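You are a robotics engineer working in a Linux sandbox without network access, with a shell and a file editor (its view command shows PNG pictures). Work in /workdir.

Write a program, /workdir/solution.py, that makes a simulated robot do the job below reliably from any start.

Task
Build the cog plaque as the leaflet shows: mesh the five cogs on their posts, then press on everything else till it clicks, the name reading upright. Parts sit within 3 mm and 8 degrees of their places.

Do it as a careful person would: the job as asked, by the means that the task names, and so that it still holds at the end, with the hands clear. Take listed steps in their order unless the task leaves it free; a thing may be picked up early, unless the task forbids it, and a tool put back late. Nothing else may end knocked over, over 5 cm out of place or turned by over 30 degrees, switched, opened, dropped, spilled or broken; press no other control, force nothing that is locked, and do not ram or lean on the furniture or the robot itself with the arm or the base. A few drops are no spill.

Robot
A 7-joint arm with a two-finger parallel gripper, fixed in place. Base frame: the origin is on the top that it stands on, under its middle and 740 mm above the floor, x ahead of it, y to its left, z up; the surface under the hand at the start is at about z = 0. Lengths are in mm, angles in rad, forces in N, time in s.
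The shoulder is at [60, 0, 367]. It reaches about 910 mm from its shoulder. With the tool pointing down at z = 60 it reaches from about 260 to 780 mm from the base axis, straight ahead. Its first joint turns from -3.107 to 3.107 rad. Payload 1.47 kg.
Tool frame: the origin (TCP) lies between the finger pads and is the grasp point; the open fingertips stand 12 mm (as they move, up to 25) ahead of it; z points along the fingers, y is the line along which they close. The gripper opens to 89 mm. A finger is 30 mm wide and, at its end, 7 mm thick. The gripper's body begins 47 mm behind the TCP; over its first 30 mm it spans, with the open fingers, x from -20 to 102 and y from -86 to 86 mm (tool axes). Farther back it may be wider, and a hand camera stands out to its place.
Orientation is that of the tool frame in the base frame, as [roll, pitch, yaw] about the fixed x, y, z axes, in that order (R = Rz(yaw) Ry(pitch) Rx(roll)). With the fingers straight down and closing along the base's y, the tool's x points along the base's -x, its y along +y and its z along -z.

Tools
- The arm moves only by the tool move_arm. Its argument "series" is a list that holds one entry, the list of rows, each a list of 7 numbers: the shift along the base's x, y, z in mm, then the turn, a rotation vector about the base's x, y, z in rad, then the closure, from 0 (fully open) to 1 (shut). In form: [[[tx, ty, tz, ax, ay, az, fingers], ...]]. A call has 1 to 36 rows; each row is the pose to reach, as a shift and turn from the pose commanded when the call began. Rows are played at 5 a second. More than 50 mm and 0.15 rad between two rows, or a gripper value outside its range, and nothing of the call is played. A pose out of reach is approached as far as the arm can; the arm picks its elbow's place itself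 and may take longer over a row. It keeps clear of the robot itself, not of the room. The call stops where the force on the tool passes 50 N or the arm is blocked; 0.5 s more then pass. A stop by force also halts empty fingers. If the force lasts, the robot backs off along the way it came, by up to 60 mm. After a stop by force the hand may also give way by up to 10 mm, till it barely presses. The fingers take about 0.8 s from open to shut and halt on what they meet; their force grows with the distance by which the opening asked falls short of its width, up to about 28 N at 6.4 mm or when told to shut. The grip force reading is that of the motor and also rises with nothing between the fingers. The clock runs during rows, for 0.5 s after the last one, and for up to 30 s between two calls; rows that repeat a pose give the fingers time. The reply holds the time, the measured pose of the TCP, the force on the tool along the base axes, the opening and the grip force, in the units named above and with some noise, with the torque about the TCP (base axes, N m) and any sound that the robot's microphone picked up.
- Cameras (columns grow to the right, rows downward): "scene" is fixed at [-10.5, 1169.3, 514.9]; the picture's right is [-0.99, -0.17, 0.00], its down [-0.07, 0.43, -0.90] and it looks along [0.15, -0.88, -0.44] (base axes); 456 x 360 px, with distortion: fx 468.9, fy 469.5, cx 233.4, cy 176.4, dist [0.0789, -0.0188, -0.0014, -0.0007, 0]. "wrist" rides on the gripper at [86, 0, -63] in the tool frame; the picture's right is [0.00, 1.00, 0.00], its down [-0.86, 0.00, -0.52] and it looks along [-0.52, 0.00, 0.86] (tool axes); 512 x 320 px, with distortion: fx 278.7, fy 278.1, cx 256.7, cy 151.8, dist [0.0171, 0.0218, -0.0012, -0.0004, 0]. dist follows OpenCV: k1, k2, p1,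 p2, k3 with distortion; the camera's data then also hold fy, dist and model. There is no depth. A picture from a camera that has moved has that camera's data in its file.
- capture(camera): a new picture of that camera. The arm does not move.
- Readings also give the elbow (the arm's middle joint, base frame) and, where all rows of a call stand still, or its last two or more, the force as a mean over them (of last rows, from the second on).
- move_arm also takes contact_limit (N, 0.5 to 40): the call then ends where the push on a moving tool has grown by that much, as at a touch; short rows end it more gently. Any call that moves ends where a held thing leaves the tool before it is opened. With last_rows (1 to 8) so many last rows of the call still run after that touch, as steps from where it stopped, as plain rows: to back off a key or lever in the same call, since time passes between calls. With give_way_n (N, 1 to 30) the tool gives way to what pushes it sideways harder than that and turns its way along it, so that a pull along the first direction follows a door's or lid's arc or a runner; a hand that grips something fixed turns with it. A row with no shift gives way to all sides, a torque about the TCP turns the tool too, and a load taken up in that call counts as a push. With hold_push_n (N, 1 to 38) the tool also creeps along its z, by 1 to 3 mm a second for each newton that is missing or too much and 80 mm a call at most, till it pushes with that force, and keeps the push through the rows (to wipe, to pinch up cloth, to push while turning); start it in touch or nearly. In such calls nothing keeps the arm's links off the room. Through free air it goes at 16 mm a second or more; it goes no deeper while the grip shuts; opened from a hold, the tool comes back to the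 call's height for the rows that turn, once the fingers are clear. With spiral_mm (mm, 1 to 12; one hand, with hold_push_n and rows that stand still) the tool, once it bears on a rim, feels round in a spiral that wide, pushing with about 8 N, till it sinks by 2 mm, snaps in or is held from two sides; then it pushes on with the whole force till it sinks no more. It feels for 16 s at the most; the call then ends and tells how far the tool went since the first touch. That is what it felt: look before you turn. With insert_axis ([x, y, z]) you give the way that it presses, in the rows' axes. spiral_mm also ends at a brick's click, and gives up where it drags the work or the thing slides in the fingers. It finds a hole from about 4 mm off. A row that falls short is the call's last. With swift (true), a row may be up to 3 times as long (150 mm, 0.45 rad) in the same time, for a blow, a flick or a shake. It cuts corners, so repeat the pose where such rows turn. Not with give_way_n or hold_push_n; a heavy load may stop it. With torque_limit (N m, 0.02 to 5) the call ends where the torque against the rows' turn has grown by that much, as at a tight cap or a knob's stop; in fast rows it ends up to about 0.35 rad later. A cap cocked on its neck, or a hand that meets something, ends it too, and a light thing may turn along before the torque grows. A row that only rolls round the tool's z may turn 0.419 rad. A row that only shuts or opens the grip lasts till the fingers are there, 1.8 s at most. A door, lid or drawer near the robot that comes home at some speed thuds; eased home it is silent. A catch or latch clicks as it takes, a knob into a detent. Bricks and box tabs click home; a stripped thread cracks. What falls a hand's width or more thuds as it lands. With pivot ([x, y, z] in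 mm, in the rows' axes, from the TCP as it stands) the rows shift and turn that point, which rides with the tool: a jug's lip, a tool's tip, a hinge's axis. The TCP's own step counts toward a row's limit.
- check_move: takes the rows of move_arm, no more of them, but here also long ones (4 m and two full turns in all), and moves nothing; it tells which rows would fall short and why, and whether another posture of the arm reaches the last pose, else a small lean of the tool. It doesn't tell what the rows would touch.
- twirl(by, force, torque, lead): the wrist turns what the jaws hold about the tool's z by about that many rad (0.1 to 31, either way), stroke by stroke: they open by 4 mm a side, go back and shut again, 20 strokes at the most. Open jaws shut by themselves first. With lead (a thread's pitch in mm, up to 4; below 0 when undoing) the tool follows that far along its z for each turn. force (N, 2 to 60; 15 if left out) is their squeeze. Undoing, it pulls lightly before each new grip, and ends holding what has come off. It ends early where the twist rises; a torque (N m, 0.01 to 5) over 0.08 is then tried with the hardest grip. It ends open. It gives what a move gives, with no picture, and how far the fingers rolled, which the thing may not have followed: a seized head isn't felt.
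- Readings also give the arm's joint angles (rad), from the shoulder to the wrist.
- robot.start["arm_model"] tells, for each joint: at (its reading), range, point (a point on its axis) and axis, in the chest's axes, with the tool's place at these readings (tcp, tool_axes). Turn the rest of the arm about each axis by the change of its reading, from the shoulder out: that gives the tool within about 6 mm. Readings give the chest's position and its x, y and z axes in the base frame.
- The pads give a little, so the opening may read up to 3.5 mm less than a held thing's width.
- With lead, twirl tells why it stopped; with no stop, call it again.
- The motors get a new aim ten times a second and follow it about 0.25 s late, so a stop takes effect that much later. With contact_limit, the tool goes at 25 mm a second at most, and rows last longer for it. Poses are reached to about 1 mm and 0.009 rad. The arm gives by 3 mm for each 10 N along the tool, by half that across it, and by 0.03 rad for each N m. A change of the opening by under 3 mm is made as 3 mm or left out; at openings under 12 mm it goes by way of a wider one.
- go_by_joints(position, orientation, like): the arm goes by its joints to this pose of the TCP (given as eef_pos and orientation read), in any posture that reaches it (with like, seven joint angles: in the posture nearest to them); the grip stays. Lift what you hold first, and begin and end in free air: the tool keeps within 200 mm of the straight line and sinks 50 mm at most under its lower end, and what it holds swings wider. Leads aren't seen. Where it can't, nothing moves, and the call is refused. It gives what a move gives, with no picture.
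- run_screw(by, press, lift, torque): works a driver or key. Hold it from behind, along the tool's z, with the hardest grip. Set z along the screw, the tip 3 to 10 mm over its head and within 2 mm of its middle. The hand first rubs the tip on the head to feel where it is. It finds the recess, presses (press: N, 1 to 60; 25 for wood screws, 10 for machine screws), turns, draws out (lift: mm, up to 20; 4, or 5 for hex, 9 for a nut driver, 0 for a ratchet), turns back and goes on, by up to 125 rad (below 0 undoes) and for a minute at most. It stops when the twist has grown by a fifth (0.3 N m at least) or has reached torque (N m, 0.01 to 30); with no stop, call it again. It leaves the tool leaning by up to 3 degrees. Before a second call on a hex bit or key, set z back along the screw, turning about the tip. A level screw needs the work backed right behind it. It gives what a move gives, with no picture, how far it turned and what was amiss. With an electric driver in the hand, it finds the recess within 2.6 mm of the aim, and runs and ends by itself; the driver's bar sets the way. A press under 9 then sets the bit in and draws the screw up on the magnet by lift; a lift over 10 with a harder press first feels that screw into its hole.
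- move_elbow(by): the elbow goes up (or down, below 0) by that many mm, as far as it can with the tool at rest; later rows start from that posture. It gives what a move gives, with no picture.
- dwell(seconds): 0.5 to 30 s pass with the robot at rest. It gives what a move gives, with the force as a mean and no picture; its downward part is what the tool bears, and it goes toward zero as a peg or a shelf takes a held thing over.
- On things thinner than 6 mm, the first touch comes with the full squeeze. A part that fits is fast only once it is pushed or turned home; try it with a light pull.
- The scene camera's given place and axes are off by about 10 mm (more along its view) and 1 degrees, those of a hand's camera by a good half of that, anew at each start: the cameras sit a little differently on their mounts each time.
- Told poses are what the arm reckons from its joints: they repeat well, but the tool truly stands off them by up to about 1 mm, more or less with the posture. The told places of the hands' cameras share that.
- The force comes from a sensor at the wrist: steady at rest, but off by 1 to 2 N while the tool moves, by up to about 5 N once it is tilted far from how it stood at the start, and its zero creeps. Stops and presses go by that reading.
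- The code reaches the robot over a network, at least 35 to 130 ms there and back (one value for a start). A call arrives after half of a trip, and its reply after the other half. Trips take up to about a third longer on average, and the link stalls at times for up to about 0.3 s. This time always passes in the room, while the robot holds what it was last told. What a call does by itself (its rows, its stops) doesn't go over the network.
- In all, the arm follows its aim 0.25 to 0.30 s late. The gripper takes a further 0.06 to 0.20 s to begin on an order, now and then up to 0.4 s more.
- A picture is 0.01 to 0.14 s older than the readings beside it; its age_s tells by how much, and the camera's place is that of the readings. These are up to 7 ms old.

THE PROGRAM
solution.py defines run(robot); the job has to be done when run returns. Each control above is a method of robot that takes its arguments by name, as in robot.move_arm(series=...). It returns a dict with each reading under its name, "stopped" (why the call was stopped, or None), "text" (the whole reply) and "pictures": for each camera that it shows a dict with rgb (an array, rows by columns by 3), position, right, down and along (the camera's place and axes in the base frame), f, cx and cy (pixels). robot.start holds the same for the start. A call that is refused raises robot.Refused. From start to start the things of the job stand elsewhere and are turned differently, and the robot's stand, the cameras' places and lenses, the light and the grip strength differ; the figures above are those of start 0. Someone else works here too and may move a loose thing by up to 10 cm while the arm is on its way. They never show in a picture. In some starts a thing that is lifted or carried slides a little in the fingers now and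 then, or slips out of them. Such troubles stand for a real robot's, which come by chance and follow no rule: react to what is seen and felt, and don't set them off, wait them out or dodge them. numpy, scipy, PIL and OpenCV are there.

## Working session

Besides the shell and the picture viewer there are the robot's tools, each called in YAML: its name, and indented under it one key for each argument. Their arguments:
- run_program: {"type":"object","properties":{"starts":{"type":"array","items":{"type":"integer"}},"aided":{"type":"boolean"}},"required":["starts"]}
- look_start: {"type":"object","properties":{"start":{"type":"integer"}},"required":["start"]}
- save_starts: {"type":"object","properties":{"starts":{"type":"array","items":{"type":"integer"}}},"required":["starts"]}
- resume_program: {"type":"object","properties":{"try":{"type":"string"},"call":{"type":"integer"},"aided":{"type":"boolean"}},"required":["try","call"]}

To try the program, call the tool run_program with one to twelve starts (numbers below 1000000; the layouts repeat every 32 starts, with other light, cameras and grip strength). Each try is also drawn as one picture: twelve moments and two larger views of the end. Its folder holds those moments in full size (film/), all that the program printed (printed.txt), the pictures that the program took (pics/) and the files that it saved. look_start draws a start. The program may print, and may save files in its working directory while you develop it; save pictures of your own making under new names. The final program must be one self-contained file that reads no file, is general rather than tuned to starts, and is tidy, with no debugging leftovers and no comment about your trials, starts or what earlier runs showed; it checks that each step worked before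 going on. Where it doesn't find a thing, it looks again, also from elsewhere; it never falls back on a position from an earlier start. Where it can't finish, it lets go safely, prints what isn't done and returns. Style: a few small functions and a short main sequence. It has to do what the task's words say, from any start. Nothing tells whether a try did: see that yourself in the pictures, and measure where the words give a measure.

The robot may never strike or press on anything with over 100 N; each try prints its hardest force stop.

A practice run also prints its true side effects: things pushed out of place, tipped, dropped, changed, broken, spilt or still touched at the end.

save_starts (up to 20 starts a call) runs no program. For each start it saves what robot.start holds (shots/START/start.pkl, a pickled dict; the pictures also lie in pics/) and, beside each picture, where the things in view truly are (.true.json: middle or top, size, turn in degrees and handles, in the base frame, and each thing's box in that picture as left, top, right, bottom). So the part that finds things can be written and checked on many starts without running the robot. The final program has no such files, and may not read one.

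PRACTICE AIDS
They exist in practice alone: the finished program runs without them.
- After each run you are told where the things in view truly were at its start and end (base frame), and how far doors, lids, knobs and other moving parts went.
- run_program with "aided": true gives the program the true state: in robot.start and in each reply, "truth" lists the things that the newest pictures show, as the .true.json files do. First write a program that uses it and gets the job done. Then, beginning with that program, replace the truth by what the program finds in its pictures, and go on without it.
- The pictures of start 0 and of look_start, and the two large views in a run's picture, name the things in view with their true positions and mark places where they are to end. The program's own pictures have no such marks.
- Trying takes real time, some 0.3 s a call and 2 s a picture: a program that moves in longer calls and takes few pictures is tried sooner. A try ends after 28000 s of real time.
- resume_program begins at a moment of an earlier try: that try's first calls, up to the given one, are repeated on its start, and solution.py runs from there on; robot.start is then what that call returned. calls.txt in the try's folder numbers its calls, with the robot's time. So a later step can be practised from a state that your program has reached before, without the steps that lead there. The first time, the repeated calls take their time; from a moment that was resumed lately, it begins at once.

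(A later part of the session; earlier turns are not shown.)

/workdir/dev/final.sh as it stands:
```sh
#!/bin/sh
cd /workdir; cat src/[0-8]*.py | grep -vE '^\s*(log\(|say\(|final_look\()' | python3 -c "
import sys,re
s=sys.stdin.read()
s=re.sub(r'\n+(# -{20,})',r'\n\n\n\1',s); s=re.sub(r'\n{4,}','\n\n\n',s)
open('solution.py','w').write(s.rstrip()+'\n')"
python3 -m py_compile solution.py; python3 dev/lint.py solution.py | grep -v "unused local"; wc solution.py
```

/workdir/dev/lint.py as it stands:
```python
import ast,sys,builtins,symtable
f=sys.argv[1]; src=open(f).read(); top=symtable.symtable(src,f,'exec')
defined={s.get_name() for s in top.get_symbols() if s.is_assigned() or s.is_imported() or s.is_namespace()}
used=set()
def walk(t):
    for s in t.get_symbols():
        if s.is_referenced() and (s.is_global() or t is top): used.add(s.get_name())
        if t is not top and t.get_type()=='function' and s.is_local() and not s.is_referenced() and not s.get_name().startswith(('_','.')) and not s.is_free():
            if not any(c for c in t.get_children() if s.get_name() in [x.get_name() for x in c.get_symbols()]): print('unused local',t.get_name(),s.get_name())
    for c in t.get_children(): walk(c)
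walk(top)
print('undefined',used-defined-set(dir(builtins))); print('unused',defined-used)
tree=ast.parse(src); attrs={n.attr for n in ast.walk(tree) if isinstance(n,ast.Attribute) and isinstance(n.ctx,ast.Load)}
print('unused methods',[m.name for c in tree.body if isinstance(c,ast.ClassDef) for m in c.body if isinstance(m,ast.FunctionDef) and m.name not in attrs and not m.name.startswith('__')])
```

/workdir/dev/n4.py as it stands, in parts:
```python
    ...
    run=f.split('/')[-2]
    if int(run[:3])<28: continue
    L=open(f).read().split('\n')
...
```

run_program:
  starts: [164,157,166,55,56,88,96,97,136,146,148,61]
  aided: true

```text
start 164: the program ran to its end; ended at 1255 s after 851 calls; force stops 0; side effects: none; picture: runs/038_start164/film.png
truly, at the start (base frame, mm): brass cog middle [349.0, 525.0, 15.0], turned -90.0 degrees; steel cog middle [325.0, 718.0, 12.0], turned 22.0 degrees; copper cog middle [291.0, 621.0, 15.0], turned -29.0 degrees; teal cog middle [275.0, 511.0, 15.0], turned 177.0 degrees; iron cog middle [191.0, 703.0, 15.0], turned 121.0 degrees; pink rose cap middle [122.0, 378.0, 9.0], turned 54.0 degrees; pink rose cap middle [379.0, 150.0, 15.0], turned -90.0 degrees; pink rose cap middle [137.0, 504.0, 12.0], turned -7.0 degrees; pink rose cap middle [393.0, 62.0, 15.0], turned -6.0 degrees; pink rose cap middle [70.0, 442.0, 9.0], turned 175.0 degrees; pearl pin middle [345.0, 31.0, 13.0], turned 136.0 degrees; pearl pin middle [263.0, 22.0, 13.0], turned 41.0 degrees; pearl pin middle [320.0, -63.0, 8.0], turned -35.0 degrees; pearl pin middle [407.0, -69.0, 7.0], turned 52.0 degrees; crank knob middle [345.0, -77.0, 6.0], turned -74.0 degrees; clock dial middle [304.0, 140.0, 11.0], turned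 -90.0 degrees
truly, at the end (base frame, mm): brass cog middle [287.0, 392.0, 33.0], turned -89.0 degrees; steel cog middle [311.0, 350.0, 33.0], turned -160.0 degrees; copper cog middle [283.0, 319.0, 33.0], turned 13.0 degrees; teal cog middle [310.0, 283.0, 33.0], turned 102.0 degrees; iron cog middle [288.0, 248.0, 33.0], turned 9.0 degrees; pink rose cap middle [286.0, 392.0, 51.0], turned 92.0 degrees; pink rose cap middle [310.0, 283.0, 51.0], turned -23.0 degrees; pink rose cap middle [288.0, 248.0, 51.0], turned 34.0 degrees; pink rose cap middle [311.0, 350.0, 51.0], turned -8.0 degrees; pink rose cap middle [284.0, 318.0, 51.0], turned -179.0 degrees; pearl pin middle [349.0, 441.0, 23.0], turned 136.0 degrees; pearl pin middle [209.0, 441.0, 23.0], turned 153.0 degrees; pearl pin middle [209.0, 209.0, 23.0], turned -115.0 degrees; pearl pin middle [349.0, 209.0, 23.0], turned -149.0 degrees; crank knob middle [287.0, 368.0, 48.0], turned 150.0 degrees; clock dial middle [227.0, 261.0, 25.0], turned -90.0 degrees
All parts are fitted.

start 157: the program ran to its end; ended at 1270 s after 848 calls; force stops 0; side effects: none; picture: runs/038_start157/film.png
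truly, at the start (base frame, mm): brass cog middle [349.0, 425.0, 15.0], turned -90.0 degrees; steel cog middle [146.0, 593.0, 14.0], turned 86.0 degrees; copper cog middle [403.0, 550.0, 15.0], turned 12.0 degrees; teal cog middle [268.0, 405.0, 15.0], turned 84.0 degrees; iron cog middle [320.0, 523.0, 15.0], turned 29.0 degrees; pink rose cap middle [231.0, 486.0, 15.0], turned 29.0 degrees; pink rose cap middle [394.0, 135.0, 15.0], turned 1.0 degrees; pink rose cap middle [135.0, 364.0, 9.0], turned 122.0 degrees; pink rose cap middle [332.0, -144.0, 15.0], turned 120.0 degrees; pink rose cap middle [141.0, 501.0, 13.0], turned 147.0 degrees; pearl pin middle [259.0, -10.0, 13.0], turned 69.0 degrees; pearl pin middle [341.0, -75.0, 13.0], turned -13.0 degrees; pearl pin middle [274.0, -87.0, 13.0], turned -128.0 degrees; crank knob middle [415.0, -39.0, 10.0], turned 17.0 degrees; clock dial middle [344.0, 24.0, 11.0], turned -25.0 degrees; name plate middle [231.0, 60.0, 11.0], turned -10.0 degrees
truly, at the end (base frame, mm): brass cog middle [287.0, 292.0, 33.0], turned -91.0 degrees; steel cog middle [311.0, 249.0, 33.0], turned -55.0 degrees; copper cog middle [283.0, 218.0, 33.0], turned 56.0 degrees; teal cog middle [309.0, 182.0, 33.0], turned 48.0 degrees; iron cog middle [287.0, 148.0, 33.0], turned 101.0 degrees; pink rose cap middle [309.0, 183.0, 51.0], turned 40.0 degrees; pink rose cap middle [311.0, 249.0, 51.0], turned 24.0 degrees; pink rose cap middle [287.0, 147.0, 51.0], turned 118.0 degrees; pink rose cap middle [284.0, 218.0, 51.0], turned -100.0 degrees; pink rose cap middle [286.0, 292.0, 51.0], turned 46.0 degrees; pearl pin middle [349.0, 341.0, 24.0], turned 175.0 degrees; pearl pin middle [208.0, 109.0, 23.0], turned -113.0 degrees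; pearl pin middle [348.0, 108.0, 23.0], turned -144.0 degrees; pearl pin middle [209.0, 341.0, 23.0], turned -172.0 degrees; crank knob middle [286.0, 268.0, 48.0], turned -138.0 degrees; clock dial middle [226.0, 161.0, 25.0], turned -90.0 degrees
Trying again: the move was stopped: the held thing left the tool; the commanded pose is now the measured one.
Trying again: the pearl pin is no longer where it was seen.
All parts are fitted.

start 166: the program ran to its end; ended at 1547 s after 1025 calls; force stops 0; side effects: none; picture: runs/038_start166/film.png
truly, at the start (base frame, mm): brass cog middle [349.0, 475.0, 15.0], turned -90.0 degrees; steel cog middle [263.0, 530.0, 15.0], turned -108.0 degrees; copper cog middle [349.0, 621.0, 15.0], turned -141.0 degrees; teal cog middle [257.0, 465.0, 15.0], turned -21.0 degrees; iron cog middle [151.0, 636.0, 15.0], turned -146.0 degrees; pink rose cap middle [112.0, 395.0, 9.0], turned 59.0 degrees; pink rose cap middle [348.0, 105.0, 15.0], turned -53.0 degrees; pink rose cap middle [90.0, 440.0, 9.0], turned 11.0 degrees; pink rose cap middle [361.0, -9.0, 15.0], turned 176.0 degrees; pink rose cap middle [168.0, 495.0, 15.0], turned -26.0 degrees; pearl pin middle [422.0, -52.0, 7.0], turned 14.0 degrees; pearl pin middle [318.0, -139.0, 7.0], turned 171.0 degrees; pearl pin middle [275.0, 16.0, 13.0], turned -137.0 degrees; pearl pin middle [255.0, -22.0, 13.0], turned -128.0 degrees; crank knob middle [318.0, -5.0, 12.0], turned 135.0 degrees; clock dial middle [285.0, 82.0, 11.0], turned 109.0 degrees
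truly, at the end (base frame, mm): brass cog middle [287.0, 342.0, 33.0], turned -89.0 degrees; steel cog middle [311.0, 299.0, 33.0], turned -165.0 degrees; copper cog middle [283.0, 269.0, 33.0], turned -130.0 degrees; teal cog middle [310.0, 233.0, 33.0], turned -83.0 degrees; iron cog middle [288.0, 198.0, 33.0], turned -110.0 degrees; pink rose cap middle [310.0, 234.0, 51.0], turned -38.0 degrees; pink rose cap middle [312.0, 300.0, 51.0], turned -52.0 degrees; pink rose cap middle [287.0, 198.0, 51.0], turned 102.0 degrees; pink rose cap middle [284.0, 269.0, 51.0], turned -65.0 degrees; pink rose cap middle [287.0, 342.0, 51.0], turned 32.0 degrees; pearl pin middle [210.0, 392.0, 24.0], turned 133.0 degrees; pearl pin middle [209.0, 160.0, 23.0], turned 134.0 degrees; pearl pin middle [349.0, 391.0, 23.0], turned -178.0 degrees; pearl pin middle [349.0, 159.0, 24.0], turned -71.0 degrees; crank knob middle [287.0, 319.0, 48.0], turned 117.0 degrees; clock dial middle [227.0, 212.0, 25.0], turned -90.0 degrees
Trying again: the move was stopped: the held thing left the tool; the commanded pose is now the measured one.
All parts are fitted.

start 55: the program ran to its end; ended at 1413 s after 916 calls; force stops 0; side effects: none; picture: runs/038_start55/film.png
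truly, at the start (base frame, mm): brass cog middle [349.0, 525.0, 15.0], turned -90.0 degrees; steel cog middle [308.0, 639.0, 15.0], turned -163.0 degrees; copper cog middle [202.0, 691.0, 15.0], turned -40.0 degrees; teal cog middle [257.0, 515.0, 15.0], turned -21.0 degrees; iron cog middle [352.0, 712.0, 13.0], turned 78.0 degrees; pink rose cap middle [98.0, 243.0, 9.0], turned 174.0 degrees; pink rose cap middle [403.0, 212.0, 15.0], turned -92.0 degrees; pink rose cap middle [79.0, 472.0, 9.0], turned -135.0 degrees; pink rose cap middle [286.0, 89.0, 15.0], turned 47.0 degrees; pink rose cap middle [118.0, 313.0, 9.0], turned 129.0 degrees; pearl pin middle [292.0, 12.0, 13.0], turned -11.0 degrees; pearl pin middle [378.0, 0.0, 13.0], turned 5.0 degrees; pearl pin middle [340.0, -43.0, 13.0], turned -4.0 degrees; pearl pin middle [452.0, 6.0, 8.0], turned -83.0 degrees; crank knob middle [251.0, 20.0, 12.0], turned 146.0 degrees; clock dial middle [320.0, 158.0, 11.0], turned 108.0 degrees
truly, at the end (base frame, mm): brass cog middle [287.0, 391.0, 33.0], turned -89.0 degrees; steel cog middle [311.0, 349.0, 33.0], turned -115.0 degrees; copper cog middle [283.0, 318.0, 33.0], turned -124.0 degrees; teal cog middle [309.0, 282.0, 33.0], turned -86.0 degrees; iron cog middle [287.0, 247.0, 33.0], turned -152.0 degrees; pink rose cap middle [283.0, 318.0, 51.0], turned 144.0 degrees; pink rose cap middle [311.0, 349.0, 51.0], turned -13.0 degrees; pink rose cap middle [288.0, 247.0, 51.0], turned -138.0 degrees; pink rose cap middle [287.0, 391.0, 51.0], turned -174.0 degrees; pink rose cap middle [309.0, 282.0, 51.0], turned 131.0 degrees; pearl pin middle [349.0, 440.0, 23.0], turned 177.0 degrees; pearl pin middle [348.0, 208.0, 23.0], turned -133.0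 degrees; pearl pin middle [208.0, 209.0, 23.0], turned -64.0 degrees; pearl pin middle [209.0, 441.0, 23.0], turned 49.0 degrees; crank knob middle [287.0, 368.0, 48.0], turned 165.0 degrees; clock dial middle [226.0, 261.0, 25.0], turned -91.0 degrees
All parts are fitted.

start 56: the program ran to its end; ended at 1294 s after 853 calls; force stops 0; side effects: none; picture: runs/038_start56/film.png
truly, at the start (base frame, mm): brass cog middle [689.0, 195.0, 15.0], turned -135.0 degrees; steel cog middle [834.0, 302.0, 15.0], turned 72.0 degrees; copper cog middle [767.0, 258.0, 15.0], turned -89.0 degrees; teal cog middle [632.0, 254.0, 15.0], turned 158.0 degrees; iron cog middle [704.0, 324.0, 15.0], turned 155.0 degrees; pink rose cap middle [633.0, 362.0, 15.0], turned 93.0 degrees; pink rose cap middle [345.0, -11.0, 15.0], turned 140.0 degrees; pink rose cap middle [388.0, 230.0, 9.0], turned -34.0 degrees; pink rose cap middle [326.0, -245.0, 15.0], turned -36.0 degrees; pink rose cap middle [373.0, 177.0, 9.0], turned -65.0 degrees; pearl pin middle [536.0, -167.0, 8.0], turned 5.0 degrees; pearl pin middle [320.0, -52.0, 13.0], turned -123.0 degrees; pearl pin middle [353.0, -151.0, 13.0], turned -50.0 degrees; crank knob middle [296.0, -109.0, 12.0], turned 143.0 degrees; clock dial middle [392.0, -57.0, 11.0], turned -15.0 degrees; name plate middle [264.0, -62.0, 11.0], turned 123.0 degrees
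truly, at the end (base frame, mm): brass cog middle [551.0, 144.0, 33.0], turned -135.0 degrees; steel cog middle [538.0, 97.0, 33.0], turned 17.0 degrees; copper cog middle [497.0, 95.0, 33.0], turned 28.0 degrees; teal cog middle [490.0, 51.0, 33.0], turned 157.0 degrees; iron cog middle [449.0, 42.0, 33.0], turned -115.0 degrees; pink rose cap middle [497.0, 95.0, 51.0], turned 93.0 degrees; pink rose cap middle [552.0, 144.0, 51.0], turned -137.0 degrees; pink rose cap middle [491.0, 51.0, 51.0], turned -112.0 degrees; pink rose cap middle [538.0, 98.0, 51.0], turned -6.0 degrees; pink rose cap middle [450.0, 43.0, 51.0], turned -39.0 degrees; pearl pin middle [630.0, 135.0, 23.0], turned -116.0 degrees; pearl pin middle [465.0, -28.0, 23.0], turned -128.0 degrees; pearl pin middle [367.0, 71.0, 23.0], turned -146.0 degrees; pearl pin middle [532.0, 235.0, 24.0], turned 130.0 degrees; crank knob middle [534.0, 128.0, 48.0], turned 173.0 degrees; clock dial middle [416.0, 95.0, 25.0], turned -137.0 degrees
Trying again: the teal cog is no longer where it was seen.
All parts are fitted.

start 88: the program ran to its end; ended at 1335 s after 841 calls; force stops 0; side effects: none; picture: runs/038_start88/film.png
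truly, at the start (base frame, mm): brass cog middle [689.0, 195.0, 15.0], turned -135.0 degrees; steel cog middle [834.0, 302.0, 15.0], turned 72.0 degrees; copper cog middle [767.0, 258.0, 15.0], turned -89.0 degrees; teal cog middle [632.0, 254.0, 15.0], turned 158.0 degrees; iron cog middle [704.0, 324.0, 15.0], turned 155.0 degrees; pink rose cap middle [633.0, 362.0, 15.0], turned 93.0 degrees; pink rose cap middle [345.0, -11.0, 15.0], turned 140.0 degrees; pink rose cap middle [388.0, 230.0, 9.0], turned -34.0 degrees; pink rose cap middle [326.0, -245.0, 15.0], turned -36.0 degrees; pink rose cap middle [373.0, 177.0, 9.0], turned -65.0 degrees; pearl pin middle [536.0, -167.0, 8.0], turned 5.0 degrees; pearl pin middle [320.0, -52.0, 13.0], turned -123.0 degrees; pearl pin middle [353.0, -151.0, 13.0], turned -50.0 degrees; crank knob middle [296.0, -109.0, 12.0], turned 143.0 degrees; clock dial middle [392.0, -57.0, 11.0], turned -15.0 degrees; name plate middle [264.0, -62.0, 11.0], turned 123.0 degrees
truly, at the end (base frame, mm): brass cog middle [550.0, 145.0, 33.0], turned -135.0 degrees; steel cog middle [538.0, 97.0, 33.0], turned 127.0 degrees; copper cog middle [496.0, 96.0, 33.0], turned 133.0 degrees; teal cog middle [490.0, 51.0, 33.0], turned 100.0 degrees; iron cog middle [449.0, 42.0, 33.0], turned -143.0 degrees; pink rose cap middle [537.0, 98.0, 51.0], turned 44.0 degrees; pink rose cap middle [497.0, 95.0, 51.0], turned -152.0 degrees; pink rose cap middle [489.0, 52.0, 51.0], turned 6.0 degrees; pink rose cap middle [550.0, 144.0, 51.0], turned 78.0 degrees; pink rose cap middle [450.0, 43.0, 51.0], turned -58.0 degrees; pearl pin middle [629.0, 135.0, 23.0], turned -131.0 degrees; pearl pin middle [465.0, -28.0, 23.0], turned -131.0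 degrees; pearl pin middle [366.0, 71.0, 24.0], turned -148.0 degrees; pearl pin middle [531.0, 234.0, 23.0], turned 163.0 degrees; crank knob middle [534.0, 128.0, 48.0], turned 145.0 degrees; clock dial middle [416.0, 95.0, 25.0], turned -136.0 degrees
Trying again: the brass cog has slipped out.
All parts are fitted.

start 96: the program ran to its end; ended at 1268 s after 856 calls; force stops 0; side effects: none; picture: runs/038_start96/film.png
truly, at the start (base frame, mm): brass cog middle [349.0, 475.0, 15.0], turned -90.0 degrees; steel cog middle [274.0, 560.0, 15.0], turned -67.0 degrees; copper cog middle [334.0, 631.0, 15.0], turned 71.0 degrees; teal cog middle [257.0, 465.0, 15.0], turned -21.0 degrees; iron cog middle [232.0, 640.0, 15.0], turned 32.0 degrees; pink rose cap middle [165.0, 297.0, 15.0], turned -69.0 degrees; pink rose cap middle [404.0, 184.0, 15.0], turned 96.0 degrees; pink rose cap middle [120.0, 519.0, 9.0], turned -38.0 degrees; pink rose cap middle [430.0, 35.0, 10.0], turned -68.0 degrees; pink rose cap middle [85.0, 394.0, 9.0], turned 113.0 degrees; pearl pin middle [288.0, 27.0, 13.0], turned -113.0 degrees; pearl pin middle [446.0, -165.0, 8.0], turned 96.0 degrees; crank knob middle [342.0, 28.0, 12.0], turned -56.0 degrees; clock dial middle [315.0, 114.0, 11.0], turned 0.0 degrees; name plate middle [219.0, 75.0, 11.0], turned -90.0 degrees; slate plaque middle [279.0, 275.0, 27.0], turned -90.0 degrees
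truly, at the end (base frame, mm): brass cog middle [286.0, 342.0, 33.0], turned -88.0 degrees; steel cog middle [311.0, 299.0, 33.0], turned -85.0 degrees; copper cog middle [283.0, 269.0, 33.0], turned 93.0 degrees; teal cog middle [309.0, 233.0, 33.0], turned -92.0 degrees; iron cog middle [288.0, 198.0, 33.0], turned 70.0 degrees; pink rose cap middle [286.0, 342.0, 51.0], turned -1.0 degrees; pink rose cap middle [310.0, 300.0, 51.0], turned 45.0 degrees; pink rose cap middle [284.0, 269.0, 51.0], turned -127.0 degrees; pink rose cap middle [287.0, 198.0, 51.0], turned 55.0 degrees; pink rose cap middle [309.0, 233.0, 51.0], turned 62.0 degrees; pearl pin middle [348.0, 391.0, 23.0], turned -32.0 degrees; pearl pin middle [208.0, 160.0, 24.0], turned -123.0 degrees; pearl pin middle [348.0, 159.0, 23.0], turned -117.0 degrees; pearl pin middle [208.0, 391.0, 23.0], turned 129.0 degrees; crank knob middle [287.0, 319.0, 48.0], turned 98.0 degrees; clock dial middle [226.0, 211.0, 25.0], turned -91.0 degrees
Trying again: the steel cog is no longer where it was seen.
All parts are fitted.

start 97: the program ran to its end; ended at 1455 s after 955 calls; force stops 0; side effects: none; picture: runs/038_start97/film.png
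truly, at the start (base frame, mm): brass cog middle [359.0, 467.0, 15.0], turned 158.0 degrees; steel cog middle [274.0, 593.0, 15.0], turned 150.0 degrees; copper cog middle [357.0, 660.0, 14.0], turned -110.0 degrees; teal cog middle [257.0, 465.0, 15.0], turned -21.0 degrees; iron cog middle [183.0, 603.0, 15.0], turned 28.0 degrees; pink rose cap middle [50.0, 434.0, 9.0], turned 6.0 degrees; pink rose cap middle [380.0, 66.0, 15.0], turned 68.0 degrees; pink rose cap middle [188.0, 530.0, 15.0], turned 127.0 degrees; pink rose cap middle [292.0, 16.0, 15.0], turned 31.0 degrees; pink rose cap middle [134.0, 409.0, 9.0], turned -5.0 degrees; pearl pin middle [303.0, -45.0, 13.0], turned 113.0 degrees; pearl pin middle [373.0, -129.0, 7.0], turned -53.0 degrees; pearl pin middle [419.0, -51.0, 7.0], turned -91.0 degrees; crank knob middle [253.0, 42.0, 12.0], turned -147.0 degrees; clock dial middle [304.0, 90.0, 11.0], turned -90.0 degrees; name plate middle [107.0, 246.0, 5.0], turned 15.0 degrees
truly, at the end (base frame, mm): brass cog middle [287.0, 342.0, 33.0], turned -90.0 degrees; steel cog middle [311.0, 299.0, 33.0], turned 54.0 degrees; copper cog middle [284.0, 269.0, 33.0], turned 16.0 degrees; teal cog middle [310.0, 233.0, 33.0], turned -54.0 degrees; iron cog middle [288.0, 198.0, 33.0], turned 113.0 degrees; pink rose cap middle [310.0, 234.0, 51.0], turned 0.0 degrees; pink rose cap middle [284.0, 268.0, 51.0], turned -160.0 degrees; pink rose cap middle [287.0, 342.0, 51.0], turned 68.0 degrees; pink rose cap middle [311.0, 299.0, 51.0], turned 109.0 degrees; pink rose cap middle [288.0, 198.0, 51.0], turned -93.0 degrees; pearl pin middle [349.0, 391.0, 23.0], turned 140.0 degrees; pearl pin middle [209.0, 159.0, 23.0], turned 32.0 degrees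; pearl pin middle [349.0, 159.0, 23.0], turned -98.0 degrees; pearl pin middle [209.0, 391.0, 23.0], turned -168.0 degrees; crank knob middle [287.0, 319.0, 48.0], turned 95.0 degrees; clock dial middle [227.0, 211.0, 25.0], turned -91.0 degrees
Trying again: the move was stopped: the held thing left the tool; the commanded pose is now the measured one.
All parts are fitted.

start 136: the program ran to its end; ended at 1369 s after 906 calls; force stops 0; side effects: none; picture: runs/038_start136/film.png
truly, at the start (base frame, mm): brass cog middle [625.0, -349.0, 15.0], turned -180.0 degrees; steel cog middle [804.0, -304.0, 15.0], turned -43.0 degrees; copper cog middle [745.0, -415.0, 14.0], turned 155.0 degrees; teal cog middle [631.0, -254.0, 15.0], turned 105.0 degrees; iron cog middle [818.0, -220.0, 13.0], turned 77.0 degrees; pink rose cap middle [533.0, -94.0, 9.0], turned -129.0 degrees; pink rose cap middle [430.0, -392.0, 15.0], turned 177.0 degrees; pink rose cap middle [602.0, -26.0, 9.0], turned -121.0 degrees; pink rose cap middle [177.0, -407.0, 15.0], turned -83.0 degrees; pink rose cap middle [650.0, -140.0, 12.0], turned -5.0 degrees; pearl pin middle [52.0, -419.0, 7.0], turned 16.0 degrees; pearl pin middle [4.0, -255.0, 8.0], turned 28.0 degrees; pearl pin middle [26.0, -380.0, 7.0], turned -155.0 degrees; pearl pin middle [26.0, -350.0, 8.0], turned -114.0 degrees; crank knob middle [55.0, -219.0, 12.0], turned 74.0 degrees; clock dial middle [213.0, -294.0, 11.0], turned -137.0 degrees
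truly, at the end (base frame, mm): brass cog middle [492.0, -287.0, 33.0], turned -178.0 degrees; steel cog middle [449.0, -311.0, 33.0], turned -175.0 degrees; copper cog middle [419.0, -284.0, 33.0], turned -15.0 degrees; teal cog middle [382.0, -310.0, 33.0], turned 105.0 degrees; iron cog middle [348.0, -288.0, 33.0], turned -106.0 degrees; pink rose cap middle [418.0, -284.0, 51.0], turned 105.0 degrees; pink rose cap middle [449.0, -312.0, 51.0], turned 125.0 degrees; pink rose cap middle [382.0, -310.0, 51.0], turned 122.0 degrees; pink rose cap middle [492.0, -287.0, 51.0], turned -129.0 degrees; pink rose cap middle [348.0, -288.0, 51.0], turned -145.0 degrees; pearl pin middle [309.0, -349.0, 23.0], turned -154.0 degrees; pearl pin middle [541.0, -349.0, 23.0], turned -11.0 degrees; pearl pin middle [309.0, -209.0, 23.0], turned 151.0 degrees; pearl pin middle [541.0, -209.0, 23.0], turned -126.0 degrees; crank knob middle [468.0, -288.0, 48.0], turned 74.0 degrees; clock dial middle [361.0, -227.0, 25.0], turned -178.0 degrees
Trying again: the fingers did not get round the rose cap.
All parts are fitted.

start 146: the program ran to its end; ended at 1417 s after 962 calls; force stops 0; side effects: none; picture: runs/038_start146/film.png
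truly, at the start (base frame, mm): brass cog middle [349.0, 475.0, 15.0], turned -90.0 degrees; steel cog middle [256.0, 639.0, 15.0], turned -68.0 degrees; copper cog middle [361.0, 635.0, 15.0], turned 161.0 degrees; teal cog middle [269.0, 454.0, 15.0], turned 105.0 degrees; iron cog middle [134.0, 597.0, 12.0], turned 127.0 degrees; pink rose cap middle [204.0, 535.0, 15.0], turned -58.0 degrees; pink rose cap middle [362.0, 88.0, 15.0], turned -144.0 degrees; pink rose cap middle [136.0, 364.0, 9.0], turned 63.0 degrees; pink rose cap middle [315.0, 19.0, 15.0], turned -89.0 degrees; pink rose cap middle [37.0, 461.0, 9.0], turned -132.0 degrees; pearl pin middle [271.0, 29.0, 13.0], turned 41.0 degrees; pearl pin middle [292.0, -39.0, 13.0], turned 163.0 degrees; crank knob middle [422.0, -54.0, 9.0], turned -86.0 degrees; clock dial middle [304.0, 90.0, 11.0], turned -90.0 degrees; name plate middle [219.0, 75.0, 11.0], turned -90.0 degrees; cog plaque leaflet middle [542.0, 330.0, 133.0], turned -84.0 degrees
truly, at the end (base frame, mm): brass cog middle [287.0, 342.0, 33.0], turned -89.0 degrees; steel cog middle [311.0, 299.0, 33.0], turned -84.0 degrees; copper cog middle [283.0, 268.0, 33.0], turned 156.0 degrees; teal cog middle [309.0, 232.0, 33.0], turned 147.0 degrees; iron cog middle [288.0, 198.0, 33.0], turned -170.0 degrees; pink rose cap middle [284.0, 269.0, 51.0], turned -31.0 degrees; pink rose cap middle [312.0, 299.0, 51.0], turned -115.0 degrees; pink rose cap middle [287.0, 198.0, 51.0], turned 23.0 degrees; pink rose cap middle [286.0, 342.0, 51.0], turned 27.0 degrees; pink rose cap middle [310.0, 232.0, 51.0], turned 180.0 degrees; pearl pin middle [209.0, 391.0, 23.0], turned -170.0 degrees; pearl pin middle [209.0, 159.0, 23.0],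 turned 29.0 degrees; pearl pin middle [349.0, 159.0, 24.0], turned -118.0 degrees; pearl pin middle [349.0, 391.0, 24.0], turned 141.0 degrees; crank knob middle [287.0, 318.0, 48.0], turned 85.0 degrees; clock dial middle [227.0, 211.0, 25.0], turned -91.0 degrees
Trying again: the rose cap is no longer where it was seen.
Trying again: the move was stopped: the held thing left the tool; the commanded pose is now the measured one.
All parts are fitted.

start 148: the program ran to its end; ended at 1569 s after 1075 calls; force stops 0; side effects: none; picture: runs/038_start148/film.png
truly, at the start (base frame, mm): brass cog middle [349.0, 475.0, 15.0], turned -90.0 degrees; steel cog middle [414.0, 585.0, 13.0], turned 114.0 degrees; copper cog middle [283.0, 652.0, 15.0], turned 128.0 degrees; teal cog middle [275.0, 446.0, 15.0], turned -18.0 degrees; iron cog middle [189.0, 661.0, 13.0], turned -87.0 degrees; pink rose cap middle [203.0, 556.0, 15.0], turned -61.0 degrees; pink rose cap middle [403.0, 158.0, 15.0], turned 114.0 degrees; pink rose cap middle [135.0, 412.0, 9.0], turned -87.0 degrees; pink rose cap middle [380.0, 45.0, 15.0], turned -90.0 degrees; pink rose cap middle [159.0, 584.0, 15.0], turned 147.0 degrees; pearl pin middle [298.0, -33.0, 13.0], turned 156.0 degrees; pearl pin middle [318.0, 32.0, 13.0], turned -160.0 degrees; pearl pin middle [290.0, -101.0, 13.0], turned -148.0 degrees; pearl pin middle [408.0, -70.0, 13.0], turned -115.0 degrees; crank knob middle [431.0, 9.0, 6.0], turned 59.0 degrees; clock dial middle [373.0, 92.0, 11.0], turned -46.0 degrees
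truly, at the end (base frame, mm): brass cog middle [286.0, 342.0, 33.0], turned -89.0 degrees; steel cog middle [311.0, 299.0, 33.0], turned 59.0 degrees; copper cog middle [283.0, 268.0, 33.0], turned -139.0 degrees; teal cog middle [309.0, 232.0, 33.0], turned -37.0 degrees; iron cog middle [287.0, 197.0, 33.0], turned -166.0 degrees; pink rose cap middle [283.0, 269.0, 51.0], turned -24.0 degrees; pink rose cap middle [286.0, 342.0, 51.0], turned 30.0 degrees; pink rose cap middle [287.0, 198.0, 51.0], turned -81.0 degrees; pink rose cap middle [309.0, 233.0, 51.0], turned -1.0 degrees; pink rose cap middle [310.0, 299.0, 51.0], turned 99.0 degrees; pearl pin middle [349.0, 391.0, 24.0], turned -174.0 degrees; pearl pin middle [348.0, 158.0, 23.0], turned 10.0 degrees; pearl pin middle [208.0, 159.0, 23.0], turned -25.0 degrees; pearl pin middle [209.0, 391.0, 23.0], turned -176.0 degrees; crank knob middle [287.0, 318.0, 48.0], turned -104.0 degrees; clock dial middle [226.0, 211.0, 25.0], turned -90.0 degrees
Trying again: the copper cog does not sit well in the fingers.
Trying again: the move was stopped: the held thing left the tool; the commanded pose is now the measured one.
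All parts are fitted.

start 61: the program ran to its end; ended at 1400 s after 937 calls; force stops 0; side effects: none; picture: runs/038_start61/film.png
truly, at the start (base frame, mm): brass cog middle [349.0, 425.0, 15.0], turned -90.0 degrees; steel cog middle [146.0, 593.0, 14.0], turned 86.0 degrees; copper cog middle [403.0, 550.0, 15.0], turned 12.0 degrees; teal cog middle [268.0, 405.0, 15.0], turned 84.0 degrees; iron cog middle [320.0, 523.0, 15.0], turned 29.0 degrees; pink rose cap middle [231.0, 486.0, 15.0], turned 29.0 degrees; pink rose cap middle [394.0, 135.0, 15.0], turned 1.0 degrees; pink rose cap middle [135.0, 364.0, 9.0], turned 122.0 degrees; pink rose cap middle [332.0, -144.0, 15.0], turned 120.0 degrees; pink rose cap middle [141.0, 501.0, 13.0], turned 147.0 degrees; pearl pin middle [399.0, -143.0, 13.0], turned -45.0 degrees; pearl pin middle [259.0, -10.0, 13.0], turned 69.0 degrees; pearl pin middle [341.0, -75.0, 13.0], turned -13.0 degrees; pearl pin middle [274.0, -87.0, 13.0], turned -128.0 degrees; crank knob middle [415.0, -39.0, 10.0], turned 17.0 degrees; clock dial middle [344.0, 24.0, 11.0], turned -25.0 degrees
truly, at the end (base frame, mm): brass cog middle [287.0, 292.0, 33.0], turned -89.0 degrees; steel cog middle [312.0, 249.0, 33.0], turned -86.0 degrees; copper cog middle [284.0, 219.0, 33.0], turned 54.0 degrees; teal cog middle [310.0, 183.0, 33.0], turned 50.0 degrees; iron cog middle [288.0, 148.0, 33.0], turned -25.0 degrees; pink rose cap middle [311.0, 250.0, 51.0], turned 31.0 degrees; pink rose cap middle [288.0, 292.0, 51.0], turned -11.0 degrees; pink rose cap middle [310.0, 183.0, 51.0], turned -29.0 degrees; pink rose cap middle [284.0, 218.0, 51.0], turned -115.0 degrees; pink rose cap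 middle [287.0, 148.0, 51.0], turned 116.0 degrees; pearl pin middle [349.0, 109.0, 23.0], turned -84.0 degrees; pearl pin middle [210.0, 341.0, 23.0], turned 139.0 degrees; pearl pin middle [209.0, 109.0, 23.0], turned -112.0 degrees; pearl pin middle [350.0, 341.0, 23.0], turned 179.0 degrees; crank knob middle [287.0, 268.0, 48.0], turned -97.0 degrees; clock dial middle [227.0, 161.0, 25.0], turned -89.0 degrees
Trying again: the rose cap is no longer where it was seen.
Trying again: the rose cap has slipped out.
Trying again: the dial cannot be brought to its place as it is held.
All parts are fitted.
```

```bash
cd /workdir && grep -H "^??" runs/038*/log.txt | sed 's/; the commanded pose is now the measured one//' | cut -c1-190; grep -c "^refused" runs/038*/log.txt | tr '\n' ' '; echo; sed -i 's/<28: continue/<38: continue/' dev/n4.py; python3 dev/n4.py; grep -H "^neighbour" runs/03[78]*/log.txt | awk '{for(i=1;i<=NF;i++) if($i ~ /^[0-9]\.[0-9]+$/){ if($i>0.85) print; break}}' | cut -c1-170 | head -50; for s in 157 166 97 146 148; do echo; grep -A7 "left the tool; the commanded pose is now the measured one\.$" runs/038_start$s/log.txt | cut -c1-200; done
```

```text
runs/038_start146/log.txt:?? t 1157.0 [183.9 441.8  73. ] gap 0.0 the held thing left the tool []
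runs/038_start148/log.txt:?? t 855.5 [211.6 313.9  81.2] gap 0.0 the held thing left the tool []
runs/038_start157/log.txt:?? t 751.2 [356.7 289.1  76.2] gap 0.0 the held thing left the tool []
runs/038_start166/log.txt:?? t 645.0 [229.7 298.4  93.3] gap 0.0 the held thing left the tool []
runs/038_start56/log.txt:?? t 528.2 [551.5 144.4  68.8] gap 29.2 None ['heard: pop']
runs/038_start61/log.txt:?? t 590.2 [135.2 364.1  65.5] gap 0.0 the held thing left the tool []
runs/038_start88/log.txt:?? t 147.2 [688.7 193.5  74.1] gap 0.0 stopped in row 3: the held thing left the tool []
runs/038_start97/log.txt:?? t 143.6 [333.2 426.2  81.1] gap 0.0 the held thing left the tool []
runs/038_start136/log.txt:0 runs/038_start146/log.txt:2 runs/038_start148/log.txt:0 runs/038_start157/log.txt:0 runs/038_start164/log.txt:0 runs/038_start166/log.txt:1 runs/038_start55/log.txt:2 runs/038_start56/log.txt:0 runs/038_start61/log.txt:0 runs/038_start88/log.txt:0 runs/038_start96/log.txt:0 runs/038_start97/log.txt:0 
038_start146 pearl pin direct from [200. 464.] stop [184. 442.  73.] joints -> [(array([215., 450.,  14.]), 91, 32)]
038_start148 pearl pin direct from [316.  35.] stop [212. 314.  81.] joints -> [(array([199., 291.,  28.]), 91, 26)]
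038_start157 pearl pin stage from [270. -86.] stop [357. 289.  76.] joints -> [(array([326., 275.,  31.]), 140, 34)]
038_start166 rose cap direct from [ 90. 440.] stop [230. 298.  93.] joints -> [(array([223., 317.,  30.]), 149, 20)]
038_start61 rose cap direct from [135. 365.] stop [135. 364.  66.] joints -> [(array([163., 361.,  15.]), 173, 28)]
038_start88 brass cog direct from [689. 194.] stop [689. 194.  74.] row -> [(array([550., 145.,  33.]), 0, 147)]
038_start97 brass cog direct from [358. 467.] stop [333. 426.  81.] joints -> [(array([335., 426.,  23.]), 15, 2)]
runs/037_start159/log.txt:neighbour 50 pearl pin 1.6 [347.9   9.   13. ] err [-0.1 -1.  -1. ] tilt 88/91
runs/037_start159/log.txt:neighbour 50 rose cap 0.87 [351.2 -41.6  15.4] err [ 0.2 -0.6 -0.6] tilt 3/0
runs/037_start159/log.txt:neighbour 93 pearl pin 1.04 [348.7   6.4  13.9] err [ 0.7 -3.6 -0.1] tilt 100/91
runs/037_start159/log.txt:neighbour 93 pearl pin 1.88 [321.   13.7  13.3] err [ 0.  -0.3 -0.7] tilt 92/91
runs/037_start159/log.txt:neighbour 110 pearl pin 1.67 [348.4   9.5  13.2] err [ 0.4 -0.5 -0.8] tilt 89/91
runs/037_start161/log.txt:neighbour 69 pearl pin 1.62 [334.2  -2.1  12.6] err [ 0.2  0.9 -1.4] tilt 86/91
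runs/037_start164/log.txt:neighbour 67 pearl pin 1.17 [342.8  27.9  13.2] err [-0.2 -0.1 -0.8] tilt 92/91
runs/037_start164/log.txt:neighbour 67 pearl pin 1.17 [342.8  27.9  13.2] err [-0.2 -0.1 -0.8] tilt 92/91
runs/037_start166/log.txt:neighbour 58 rose cap 1.13 [361.3  -9.6  14.9] err [ 0.3  0.4 -0.1] tilt 4/0
runs/037_start169/log.txt:neighbour 103 pearl pin 1.65 [ 106.  -384.1   13.4] err [-1.  -1.1 -0.6] tilt 91/91
runs/038_start148/log.txt:neighbour 56 rose cap 1.02 [379.5  44.4  15.2] err [-0.5 -0.6  0.2] tilt 2/0
runs/038_start157/log.txt:neighbour 73 pearl pin 1.51 [ 396.6 -147.9   13.4] err [ 0.6 -1.9 -0.6] tilt 90/91
runs/038_start164/log.txt:neighbour 80 pearl pin 1.31 [342.7  27.4  13.2] err [-0.3 -0.6 -0.8] tilt 93/91
runs/038_start56/log.txt:neighbour 69 pearl pin 1.21 [ 286.1 -211.5   13.1] err [ 0.1  0.5 -0.9] tilt 91/91
runs/038_start61/log.txt:neighbour 77 pearl pin 1.32 [ 398.1 -146.9   12.7] err [ 2.1 -0.9 -1.3] tilt 89/91
runs/038_start88/log.txt:neighbour 68 pearl pin 1.54 [ 293.  -212.5   13.8] err [ 0.   1.5 -0.2] tilt 87/91

!! Trying again: the move was stopped: the held thing left the tool; the commanded pose is now the measured one.
== pearl pin (-116, -70) 753.8
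examine 91 [39 39 21] tilt 137
bedded [(0.32, 142), (0.26, 121), (0.31, 180)]
at [327.1 272.6  28.9] tilt 142 yaw 129.0 key [157.2 -30.3] [-16.9  -0.   12.9] 15 21 stage err [ 1.1 -2.4 -2.1] tilt 142/140
last look 94 0.19 [-2.6  0.6 -0. ] err [-1.  -1.6 -2.1] tilt 142/140
!! Trying again: the pearl pin is no longer where it was seen.
== pearl pin (-116, -70) 777.2

!! Trying again: the move was stopped: the held thing left the tool; the commanded pose is now the measured one.
== rose cap (6.8, 5) 647.9
examine 85 [59 59 61] tilt 150
bore [(0.95, 0.61), (-0.0, 0.53)]
bedded [(0.48, 149), (0.2, 180)]
at [223.5 316.8  29.6] tilt 149 yaw -176.4 key [ 164.3 -174.4] [-12.8  -0.    7.1] 22 34 stage err [ 0.5 -0.2 -0.4] tilt 149/149
last look 88 0.58 [-0.4  0.4 -0.1] err [ 0.   0.3 -0.4] tilt 149/149
short 0.2 shut t 675.1 [222.  312.5  47.9] F [0.1 0.1 1.7] gap 23.1 25.3 

!! Trying again: the move was stopped: the held thing left the tool; the commanded pose is now the measured one.
== brass cog (-67.5, 8.5) 146.2
examine 22 [59 59 55] tilt 15
bedded [(0.45, 15), (0.12, 0), (0.55, 15)]
at [334.5 426.2  24.3] tilt 15 yaw -163.2 key [   0.  -170.4] [-0.   0.  32.7] 16 28 direct err [-0.5  0.2  1.3] tilt 15/15 yaw -163/-163
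last look 25 0.54 [ 0.3 -0.   0. ] err [-0.2  0.2  1.3] tilt 15/15 yaw -163/-163
short 0.1 shut t 178.5 [334.8 432.5  47.8] F [ 0.4 -0.3  0.3] gap 14.8 19.9 
in hand 26 [55] [ 0.2  0.3 -0. ] [0.2 0.5 0.2] err [-0.4  0.7  1.4] tilt 1/1 yaw -90/-90

!! Trying again: the move was stopped: the held thing left the tool; the commanded pose is now the measured one.
== pearl pin (116, -70) 1159.5
examine 128 [57 42 56] tilt 90
bedded [(0.39, 89), (0.49, 91), (0.23, 121)]
at [214.3 449.7  13.4] tilt 91 yaw -124.9 key [ 78.  -63.6] [-24.5  -0.   26.4] 15 27 direct err [-0.7 -0.3 -0.6] tilt 91/91
last look 131 0.58 [ 0.4 -0.1 -0.1] err [-0.4 -0.4 -0.7] tilt 91/91
short 0.0 shut t 1181.9 [200.7 460.3  33.7] F [ 0.1 -0.7  0.6] gap 14.8 27.8 
in hand 132 [27 12 24 12 11] [ 0.1 -0.1 -0.2] [-0.1 -1.5 -0.2] err [0.3 0.8 1.2] tilt 12/11

!! Trying again: the move was stopped: the held thing left the tool; the commanded pose is now the measured one.
== pearl pin (-116, -70) 858.0
examine 105 [49 34 42] tilt 89
bedded [(0.29, 88), (0.4, 91), (0.27, 63), (0.25, 121), (0.39, 89)]
at [201.1 291.5  27.6] tilt 91 yaw 110.7 key [  76.  -229.6] [-7.4  0.  22.8] 15 27 stage err [ 2.1  0.5 -0.4] tilt 91/91
last look 108 0.43 [ 1.2 -0.4 -0. ] err [ 3.2 -0.3 -0.4] tilt 91/91
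short 1.5 shut t 881.3 [203.3 290.5  49.4] F [0.  2.  0.3] gap 14.7 21.7 
in hand 109 [32 30 20 11 10] [-0.2  0.2  0.1] [-0.   1.1  0.1] err [1.8 2.  0.8] tilt 89/90
```

```bash
cd /workdir && grep -B9 -A8 "heard: pop" runs/038_start56/log.txt | cut -c1-230; echo; grep -B6 -A10 "does not sit well" runs/038_start148/log.txt | cut -c1-230; echo; grep -B6 -A8 "get round" runs/038_start136/log.txt | cut -c1-230; grep -l "heard: pop" runs/0[23]*/log.txt
```

```text
examine 63 [57 45 59] tilt 4
bore [(-0.0, 0.57), (-0.52, 0.37)]
bedded [(0.44, 3), (0.56, 0)]
at [345.8 -11.1  15.5] tilt 0 yaw 9.2 key [   0.  -240.6] [-0. -0. 29.] 22 34 direct err [-0.2 -0.1  0.5] tilt 0/0
last look 66 0.48 [-0.1 -0.   0. ] err [-0.2 -0.2  0.5] tilt 0/0
short 0.5 shut t 509.8 [346.1 -10.9  35.5] F [-0.5 -0.4 -0.7] gap 22.6 26.9 
in hand 67 [45] [-2.9 -0.7  0.2] [-0.1 -1.5  0.2] err [-1.5  0.3 -1.1] tilt 2/4
marks [0.3 0.5 0.4 0.1 0.1 0.2 0.3]
engage beside 1.5 above -2.1 [-0.8  1.2 -9.1 -0.4  0.1  0.2] t 526.2 [551.8 144.4  67.5] F [-1.2 -0.6  2.7] gap 22.6 27.1 ['the tool went since the first touch: [-2.6, -1.9, -6.7]', 'heard: snap', 'stopped in row 3: it sank and be
?? t 528.2 [551.5 144.4  68.8] gap 29.2 None ['heard: pop']
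in seat 68 [53] [ 0.9  1.5 -1.   4.3 -2.3  0. ] err [-0.2  1.6 -1.5] tilt 5/0
touch -0.0 t 537.1 [552.1 145.2  85.8] F [-0.8 -0.4 -0.2] gap 0.0 20.7 ["stopped in row 5: the force on the tool changed by as much as was asked; the commanded pose now lies on the row's line, as far along as the tool got"]
push 8 t 538.4 [552.4 145.5  85.3] F [-2.9 -0.3  6.8] gap 0.0 21.3 
push 14 t 539.5 [552.2 145.3  84.5] F [-4.2 -1.5 12.1] gap 0.0 21.6 ['heard: snap']
== rose cap (-24.6, 33) 541.6
examine 69 [52 59 47] tilt 8
bore [(-0.0, 0.53), (-0.3, 0.38)]
bedded [(0.4, 8), (0.53, 0)]

examine 30 [31 43 54] tilt 1
bedded [(0.29, 1), (0.33, 0)]
at [284.4 652.5  15. ] tilt 0 yaw 0.8 key [   0.  -170.4] [ 0.  -0.  32.7] 16 28 direct err [1.4 0.5 0. ] tilt 0/0 yaw 1/128
last look 33 0.53 [-1.1  0.2  0.2] err [0.3 0.7 0.2] tilt 0/0 yaw 1/128
short 0.4 shut t 237.2 [283.6 653.2  39.8] F [-0.1  0.6  0.5] gap 14.7 21.8 
in hand 34 [11] [ 1.1 -1.3  0.2] [ 0.6 -1.7 -2.6] err [0.2 0.4 3.9] tilt 2/0 yaw 71/-154
!! Trying again: the copper cog does not sit well in the fingers.
in hand 35 [50] [3.9 0.6 0. ] [-0.3  0.1  5.7] err [3.3 1.4 3. ] tilt 0/0 yaw 96/-137
set down 2.8 t 258.7 [318.1 533.9  45.3] F [-0.1  0.3  1.1] gap 14.7 22.4 ["stopped in row 9: the force on the tool changed by as much as was asked; the commanded pose now lies on the row's line, as far along as the tool got"]
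== copper cog (6.8, 5) 261.3
examine 36 [34 50 52] tilt 1
bedded [(0.33, 1), (0.41, 0)]
at [318.4 534.7  14.9] tilt 0 yaw 5.7 key [   0.  -170.4] [ 0.  -0.  32.7] 16 28 direct err [ 1.4 -0.3 -0.1] tilt 0/0 yaw 6/-143
last look 39 0.43 [-0.  -0.6  0.2] err [ 1.4 -0.8  0.1] tilt 0/0 yaw 6/-143
short 0.0 shut t 282.8 [319.5 534.7  39.3] F [0.2 0.8 0.8] gap 16.0 21.7 
in hand 40 [51] [0.3 0.4 0. ] [-0.2 -0.4  0.3] err [ 0.2 -1.4 -0.6] tilt 1/0 yaw 10/-138
marks [1.1 0.6 0.3 0.4 0.4 0.2 0.2]

examine 67 [52 48 46] tilt 19
bore [(-0.0, 0.49), (-0.28, 0.4)]
bedded [(0.36, 23), (0.36, 0)]
at [ 648.9 -139.2    9.6] tilt 0 yaw -4.9 key [   0.  -238.4] [ 0. -0. 31.] 22 34 direct err [-1.1  0.8 -2.4] tilt 0/25
last look 70 0.32 [-0.8  0.1 -0. ] err [-1.9  0.9 -2.4] tilt 0/25
short -1.0 shut t 561.0 [ 648.6 -139.5   30.1] F [0.3 0.4 1.4] gap 24.5 19.8 
!! Trying again: the fingers did not get round the rose cap.
== rose cap (-67.5, 8.5) 563.5
examine 71 [64 44 50] tilt 5
bore [(-0.0, 0.51), (-0.22, 0.33)]
bedded [(0.37, 9), (0.54, 0)]
at [ 176.7 -405.1   15.5] tilt 0 yaw -3.1 key [   0.  -240.6] [ 0. -0. 29.] 22 34 direct err [-0.3  1.9  0.5] tilt 0/0
last look 74 0.5 [-0.5 -0.3 -0.1] err [-0.7  1.6  0.5] tilt 0/0
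short 0.0 shut t 588.4 [ 176.2 -406.    35. ] F [0.3 0.6 0.5] gap 21.2 19.8 
in hand 75 [43] [-0.5  0.8  0.2] [ 0.1 -1.6 -0.1] err [-1.7  0.6 -0.4] tilt 2/0
runs/025_start37/log.txt
runs/025_start49/log.txt
runs/035_start135/log.txt
runs/038_start56/log.txt
```

```bash
cd /workdir && cp -r src dev/src_038 && sh dev/final.sh && cp solution.py dev/final_038.py && diff dev/final_035.py solution.py; awk 'length>140' solution.py | wc -l
```

```text
undefined set()
unused {'run'}
unused methods []
 1844 12250 92977 solution.py
78a79,85
> def spaced(poses, shift, turn):
>     """The numbers of those of a close sequence of poses that cut it into equal pieces of at most this shift and turn."""
>     along = np.cumsum(np.maximum(np.linalg.norm(np.diff(poses[:, :3, 3], axis=0), axis=1) / shift,
>                                  np.linalg.norm(turn_of(poses[1:] @ inv(poses[:-1])), axis=1) / turn))
>     return np.searchsorted(along, np.linspace(0, along[-1], int(along[-1]) + 2)[1:-1]) + 1
> 
> 
852,854c859
<             steps = np.maximum(np.linalg.norm(np.diff(poses[:, :3, 3], axis=0), axis=1) / 30,
<                                np.linalg.norm(turn_of(poses[1:] @ inv(poses[:-1])), axis=1) / 0.11)
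<             rows = [*poses[1:][np.diff(np.r_[0, np.cumsum(steps)] // 1) > 0], target]
---
>             rows = [*poses[spaced(poses, 30, 0.11)], target]
978,981c983,986
<         if leeway(tuple(start), tuple(goal))[0] >= 1:
<             return [goal]
<         ways = [[tuple(start), *filter(None, stops), tuple(goal)]
<                 for stops in product(*([()] + some for some in self.waypoints(start, goal)))]
---
>         ways = [[tuple(start), tuple(goal)]]
>         if leeway(*ways[0])[0] < 1:
>             ways = [[tuple(start), *filter(None, stops), tuple(goal)]
>                     for stops in product(*([()] + some for some in self.waypoints(start, goal)))]
985c990
<                 return np.array(way[1:])
---
>                 return np.array(way if self.held is None else self.lowered(way, leeway))[1:]
987a993,1006
>     def lowered(self, way, leeway):
>         """A way for carrying: in short legs, and as low and as straight as there is room for, so that a part cannot fall far."""
>         chain = self.arm.chain
>         track = np.vstack([np.linspace(a, b, 60) for a, b in zip(way, way[1:])])
>         stops = [way[0], *map(tuple, track[spaced(chain.forward(track)[0], 70, 0.6)]), way[-1]]
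>         line = np.linspace(*chain.forward([way[0], way[-1]])[0][:, :3, 3], len(stops))
>         for share, axes, k in product((0.2, 0.25, 0.33, 0.5, 1, 0.3), (Z, X + Y), range(1, len(stops) - 1)):
>             T = chain.forward(stops[k])[0][0]
>             for joints in map(tuple, chain.solve(shifted(T, share * axes * (line[k] - T[:3, 3])), stops[k])):
>                 easy = joints[3] < max(stops[k][3], 2.85) + 0.01 and abs(np.subtract(joints, stops[k])).max() < 0.5
>                 if easy and min(leeway(stops[k - 1], joints)[0], leeway(joints, stops[k + 1])[0]) >= 1:
>                     stops[k] = joints
>         return stops
> 
1070,1071c1089,1090
< def search(cell, shot, kind, around, half):
<     """The parts of a kind that a picture shows near a point, other than the known ones, as (score, part)."""
---
> def search(cell, shot, kind, around, half, known=()):
>     """The parts of a kind that a picture shows near a point, other than the fitted and the known ones, as (score, part)."""
1074,1075c1093,1095
<     alike = [block for part in cell.placed() if part.kind.colour == kind.colour for block in part.kind.blocks(part.pose)]
<     hide(shot, [block.skin() for block in alike + cell.posts()], 2)
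---
>     alike = [part for part in cell.placed() if part.kind.colour == kind.colour]
>     blocks = [block for part in [*alike, *known] for block in part.kind.blocks(part.pose)]
>     hide(shot, [block.skin() for block in blocks + cell.posts()], 2)
1210a1231,1240
> def note_neighbours(cell, part, shots):
>     """Add to the loose parts those that the close pictures of a part show beside it, where none was known."""
>     kinds = [kind for kind in KINDS if sum(other.kind is kind for other in [part, *cell.fitted.values()]) < kind.count]
>     for shot, kind in product(shots, kinds):
>         for _, seen in search(cell, shot, kind, part.middle, 65, cell.loose):
>             score, seen.pose = recognise(kind, shots, seen.middle, cell.floor(), [seen.pose])
>             if score > 0.85 * kind.least and not any(other.covers(seen.middle, 4) for other in cell.loose + cell.placed()):
>                 cell.loose.append(seen)
> 
> 
1213d1242
<     kind, shots = part.kind, [top_view(cell, part.middle)]
1214a1244
>     kind, shots = part.kind, [top_view(cell, part.middle)]
1228a1259
>     note_neighbours(cell, part, shots)
1326c1357
<     and a cost for lean, lack of room and earlier misses. None if there is none."""
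---
>     and a cost for lean, lack of room and earlier misses. None if there is none, or if closing this way has missed twice."""
1328c1359,1360
<     for spare in (12, 6) if lean < rad(52) and roll < 0.44 else ():
---
>     alike = sum(abs(unit(miss[:2, 1]) @ unit(poses[0, :2, 1])) > np.cos(rad(12)) for miss in part.misses)
>     for spare in (12, 6) if lean < rad(52) and roll < 0.44 and alike < 2 else ():
1455a1488
>     part.misses = ()
0
```

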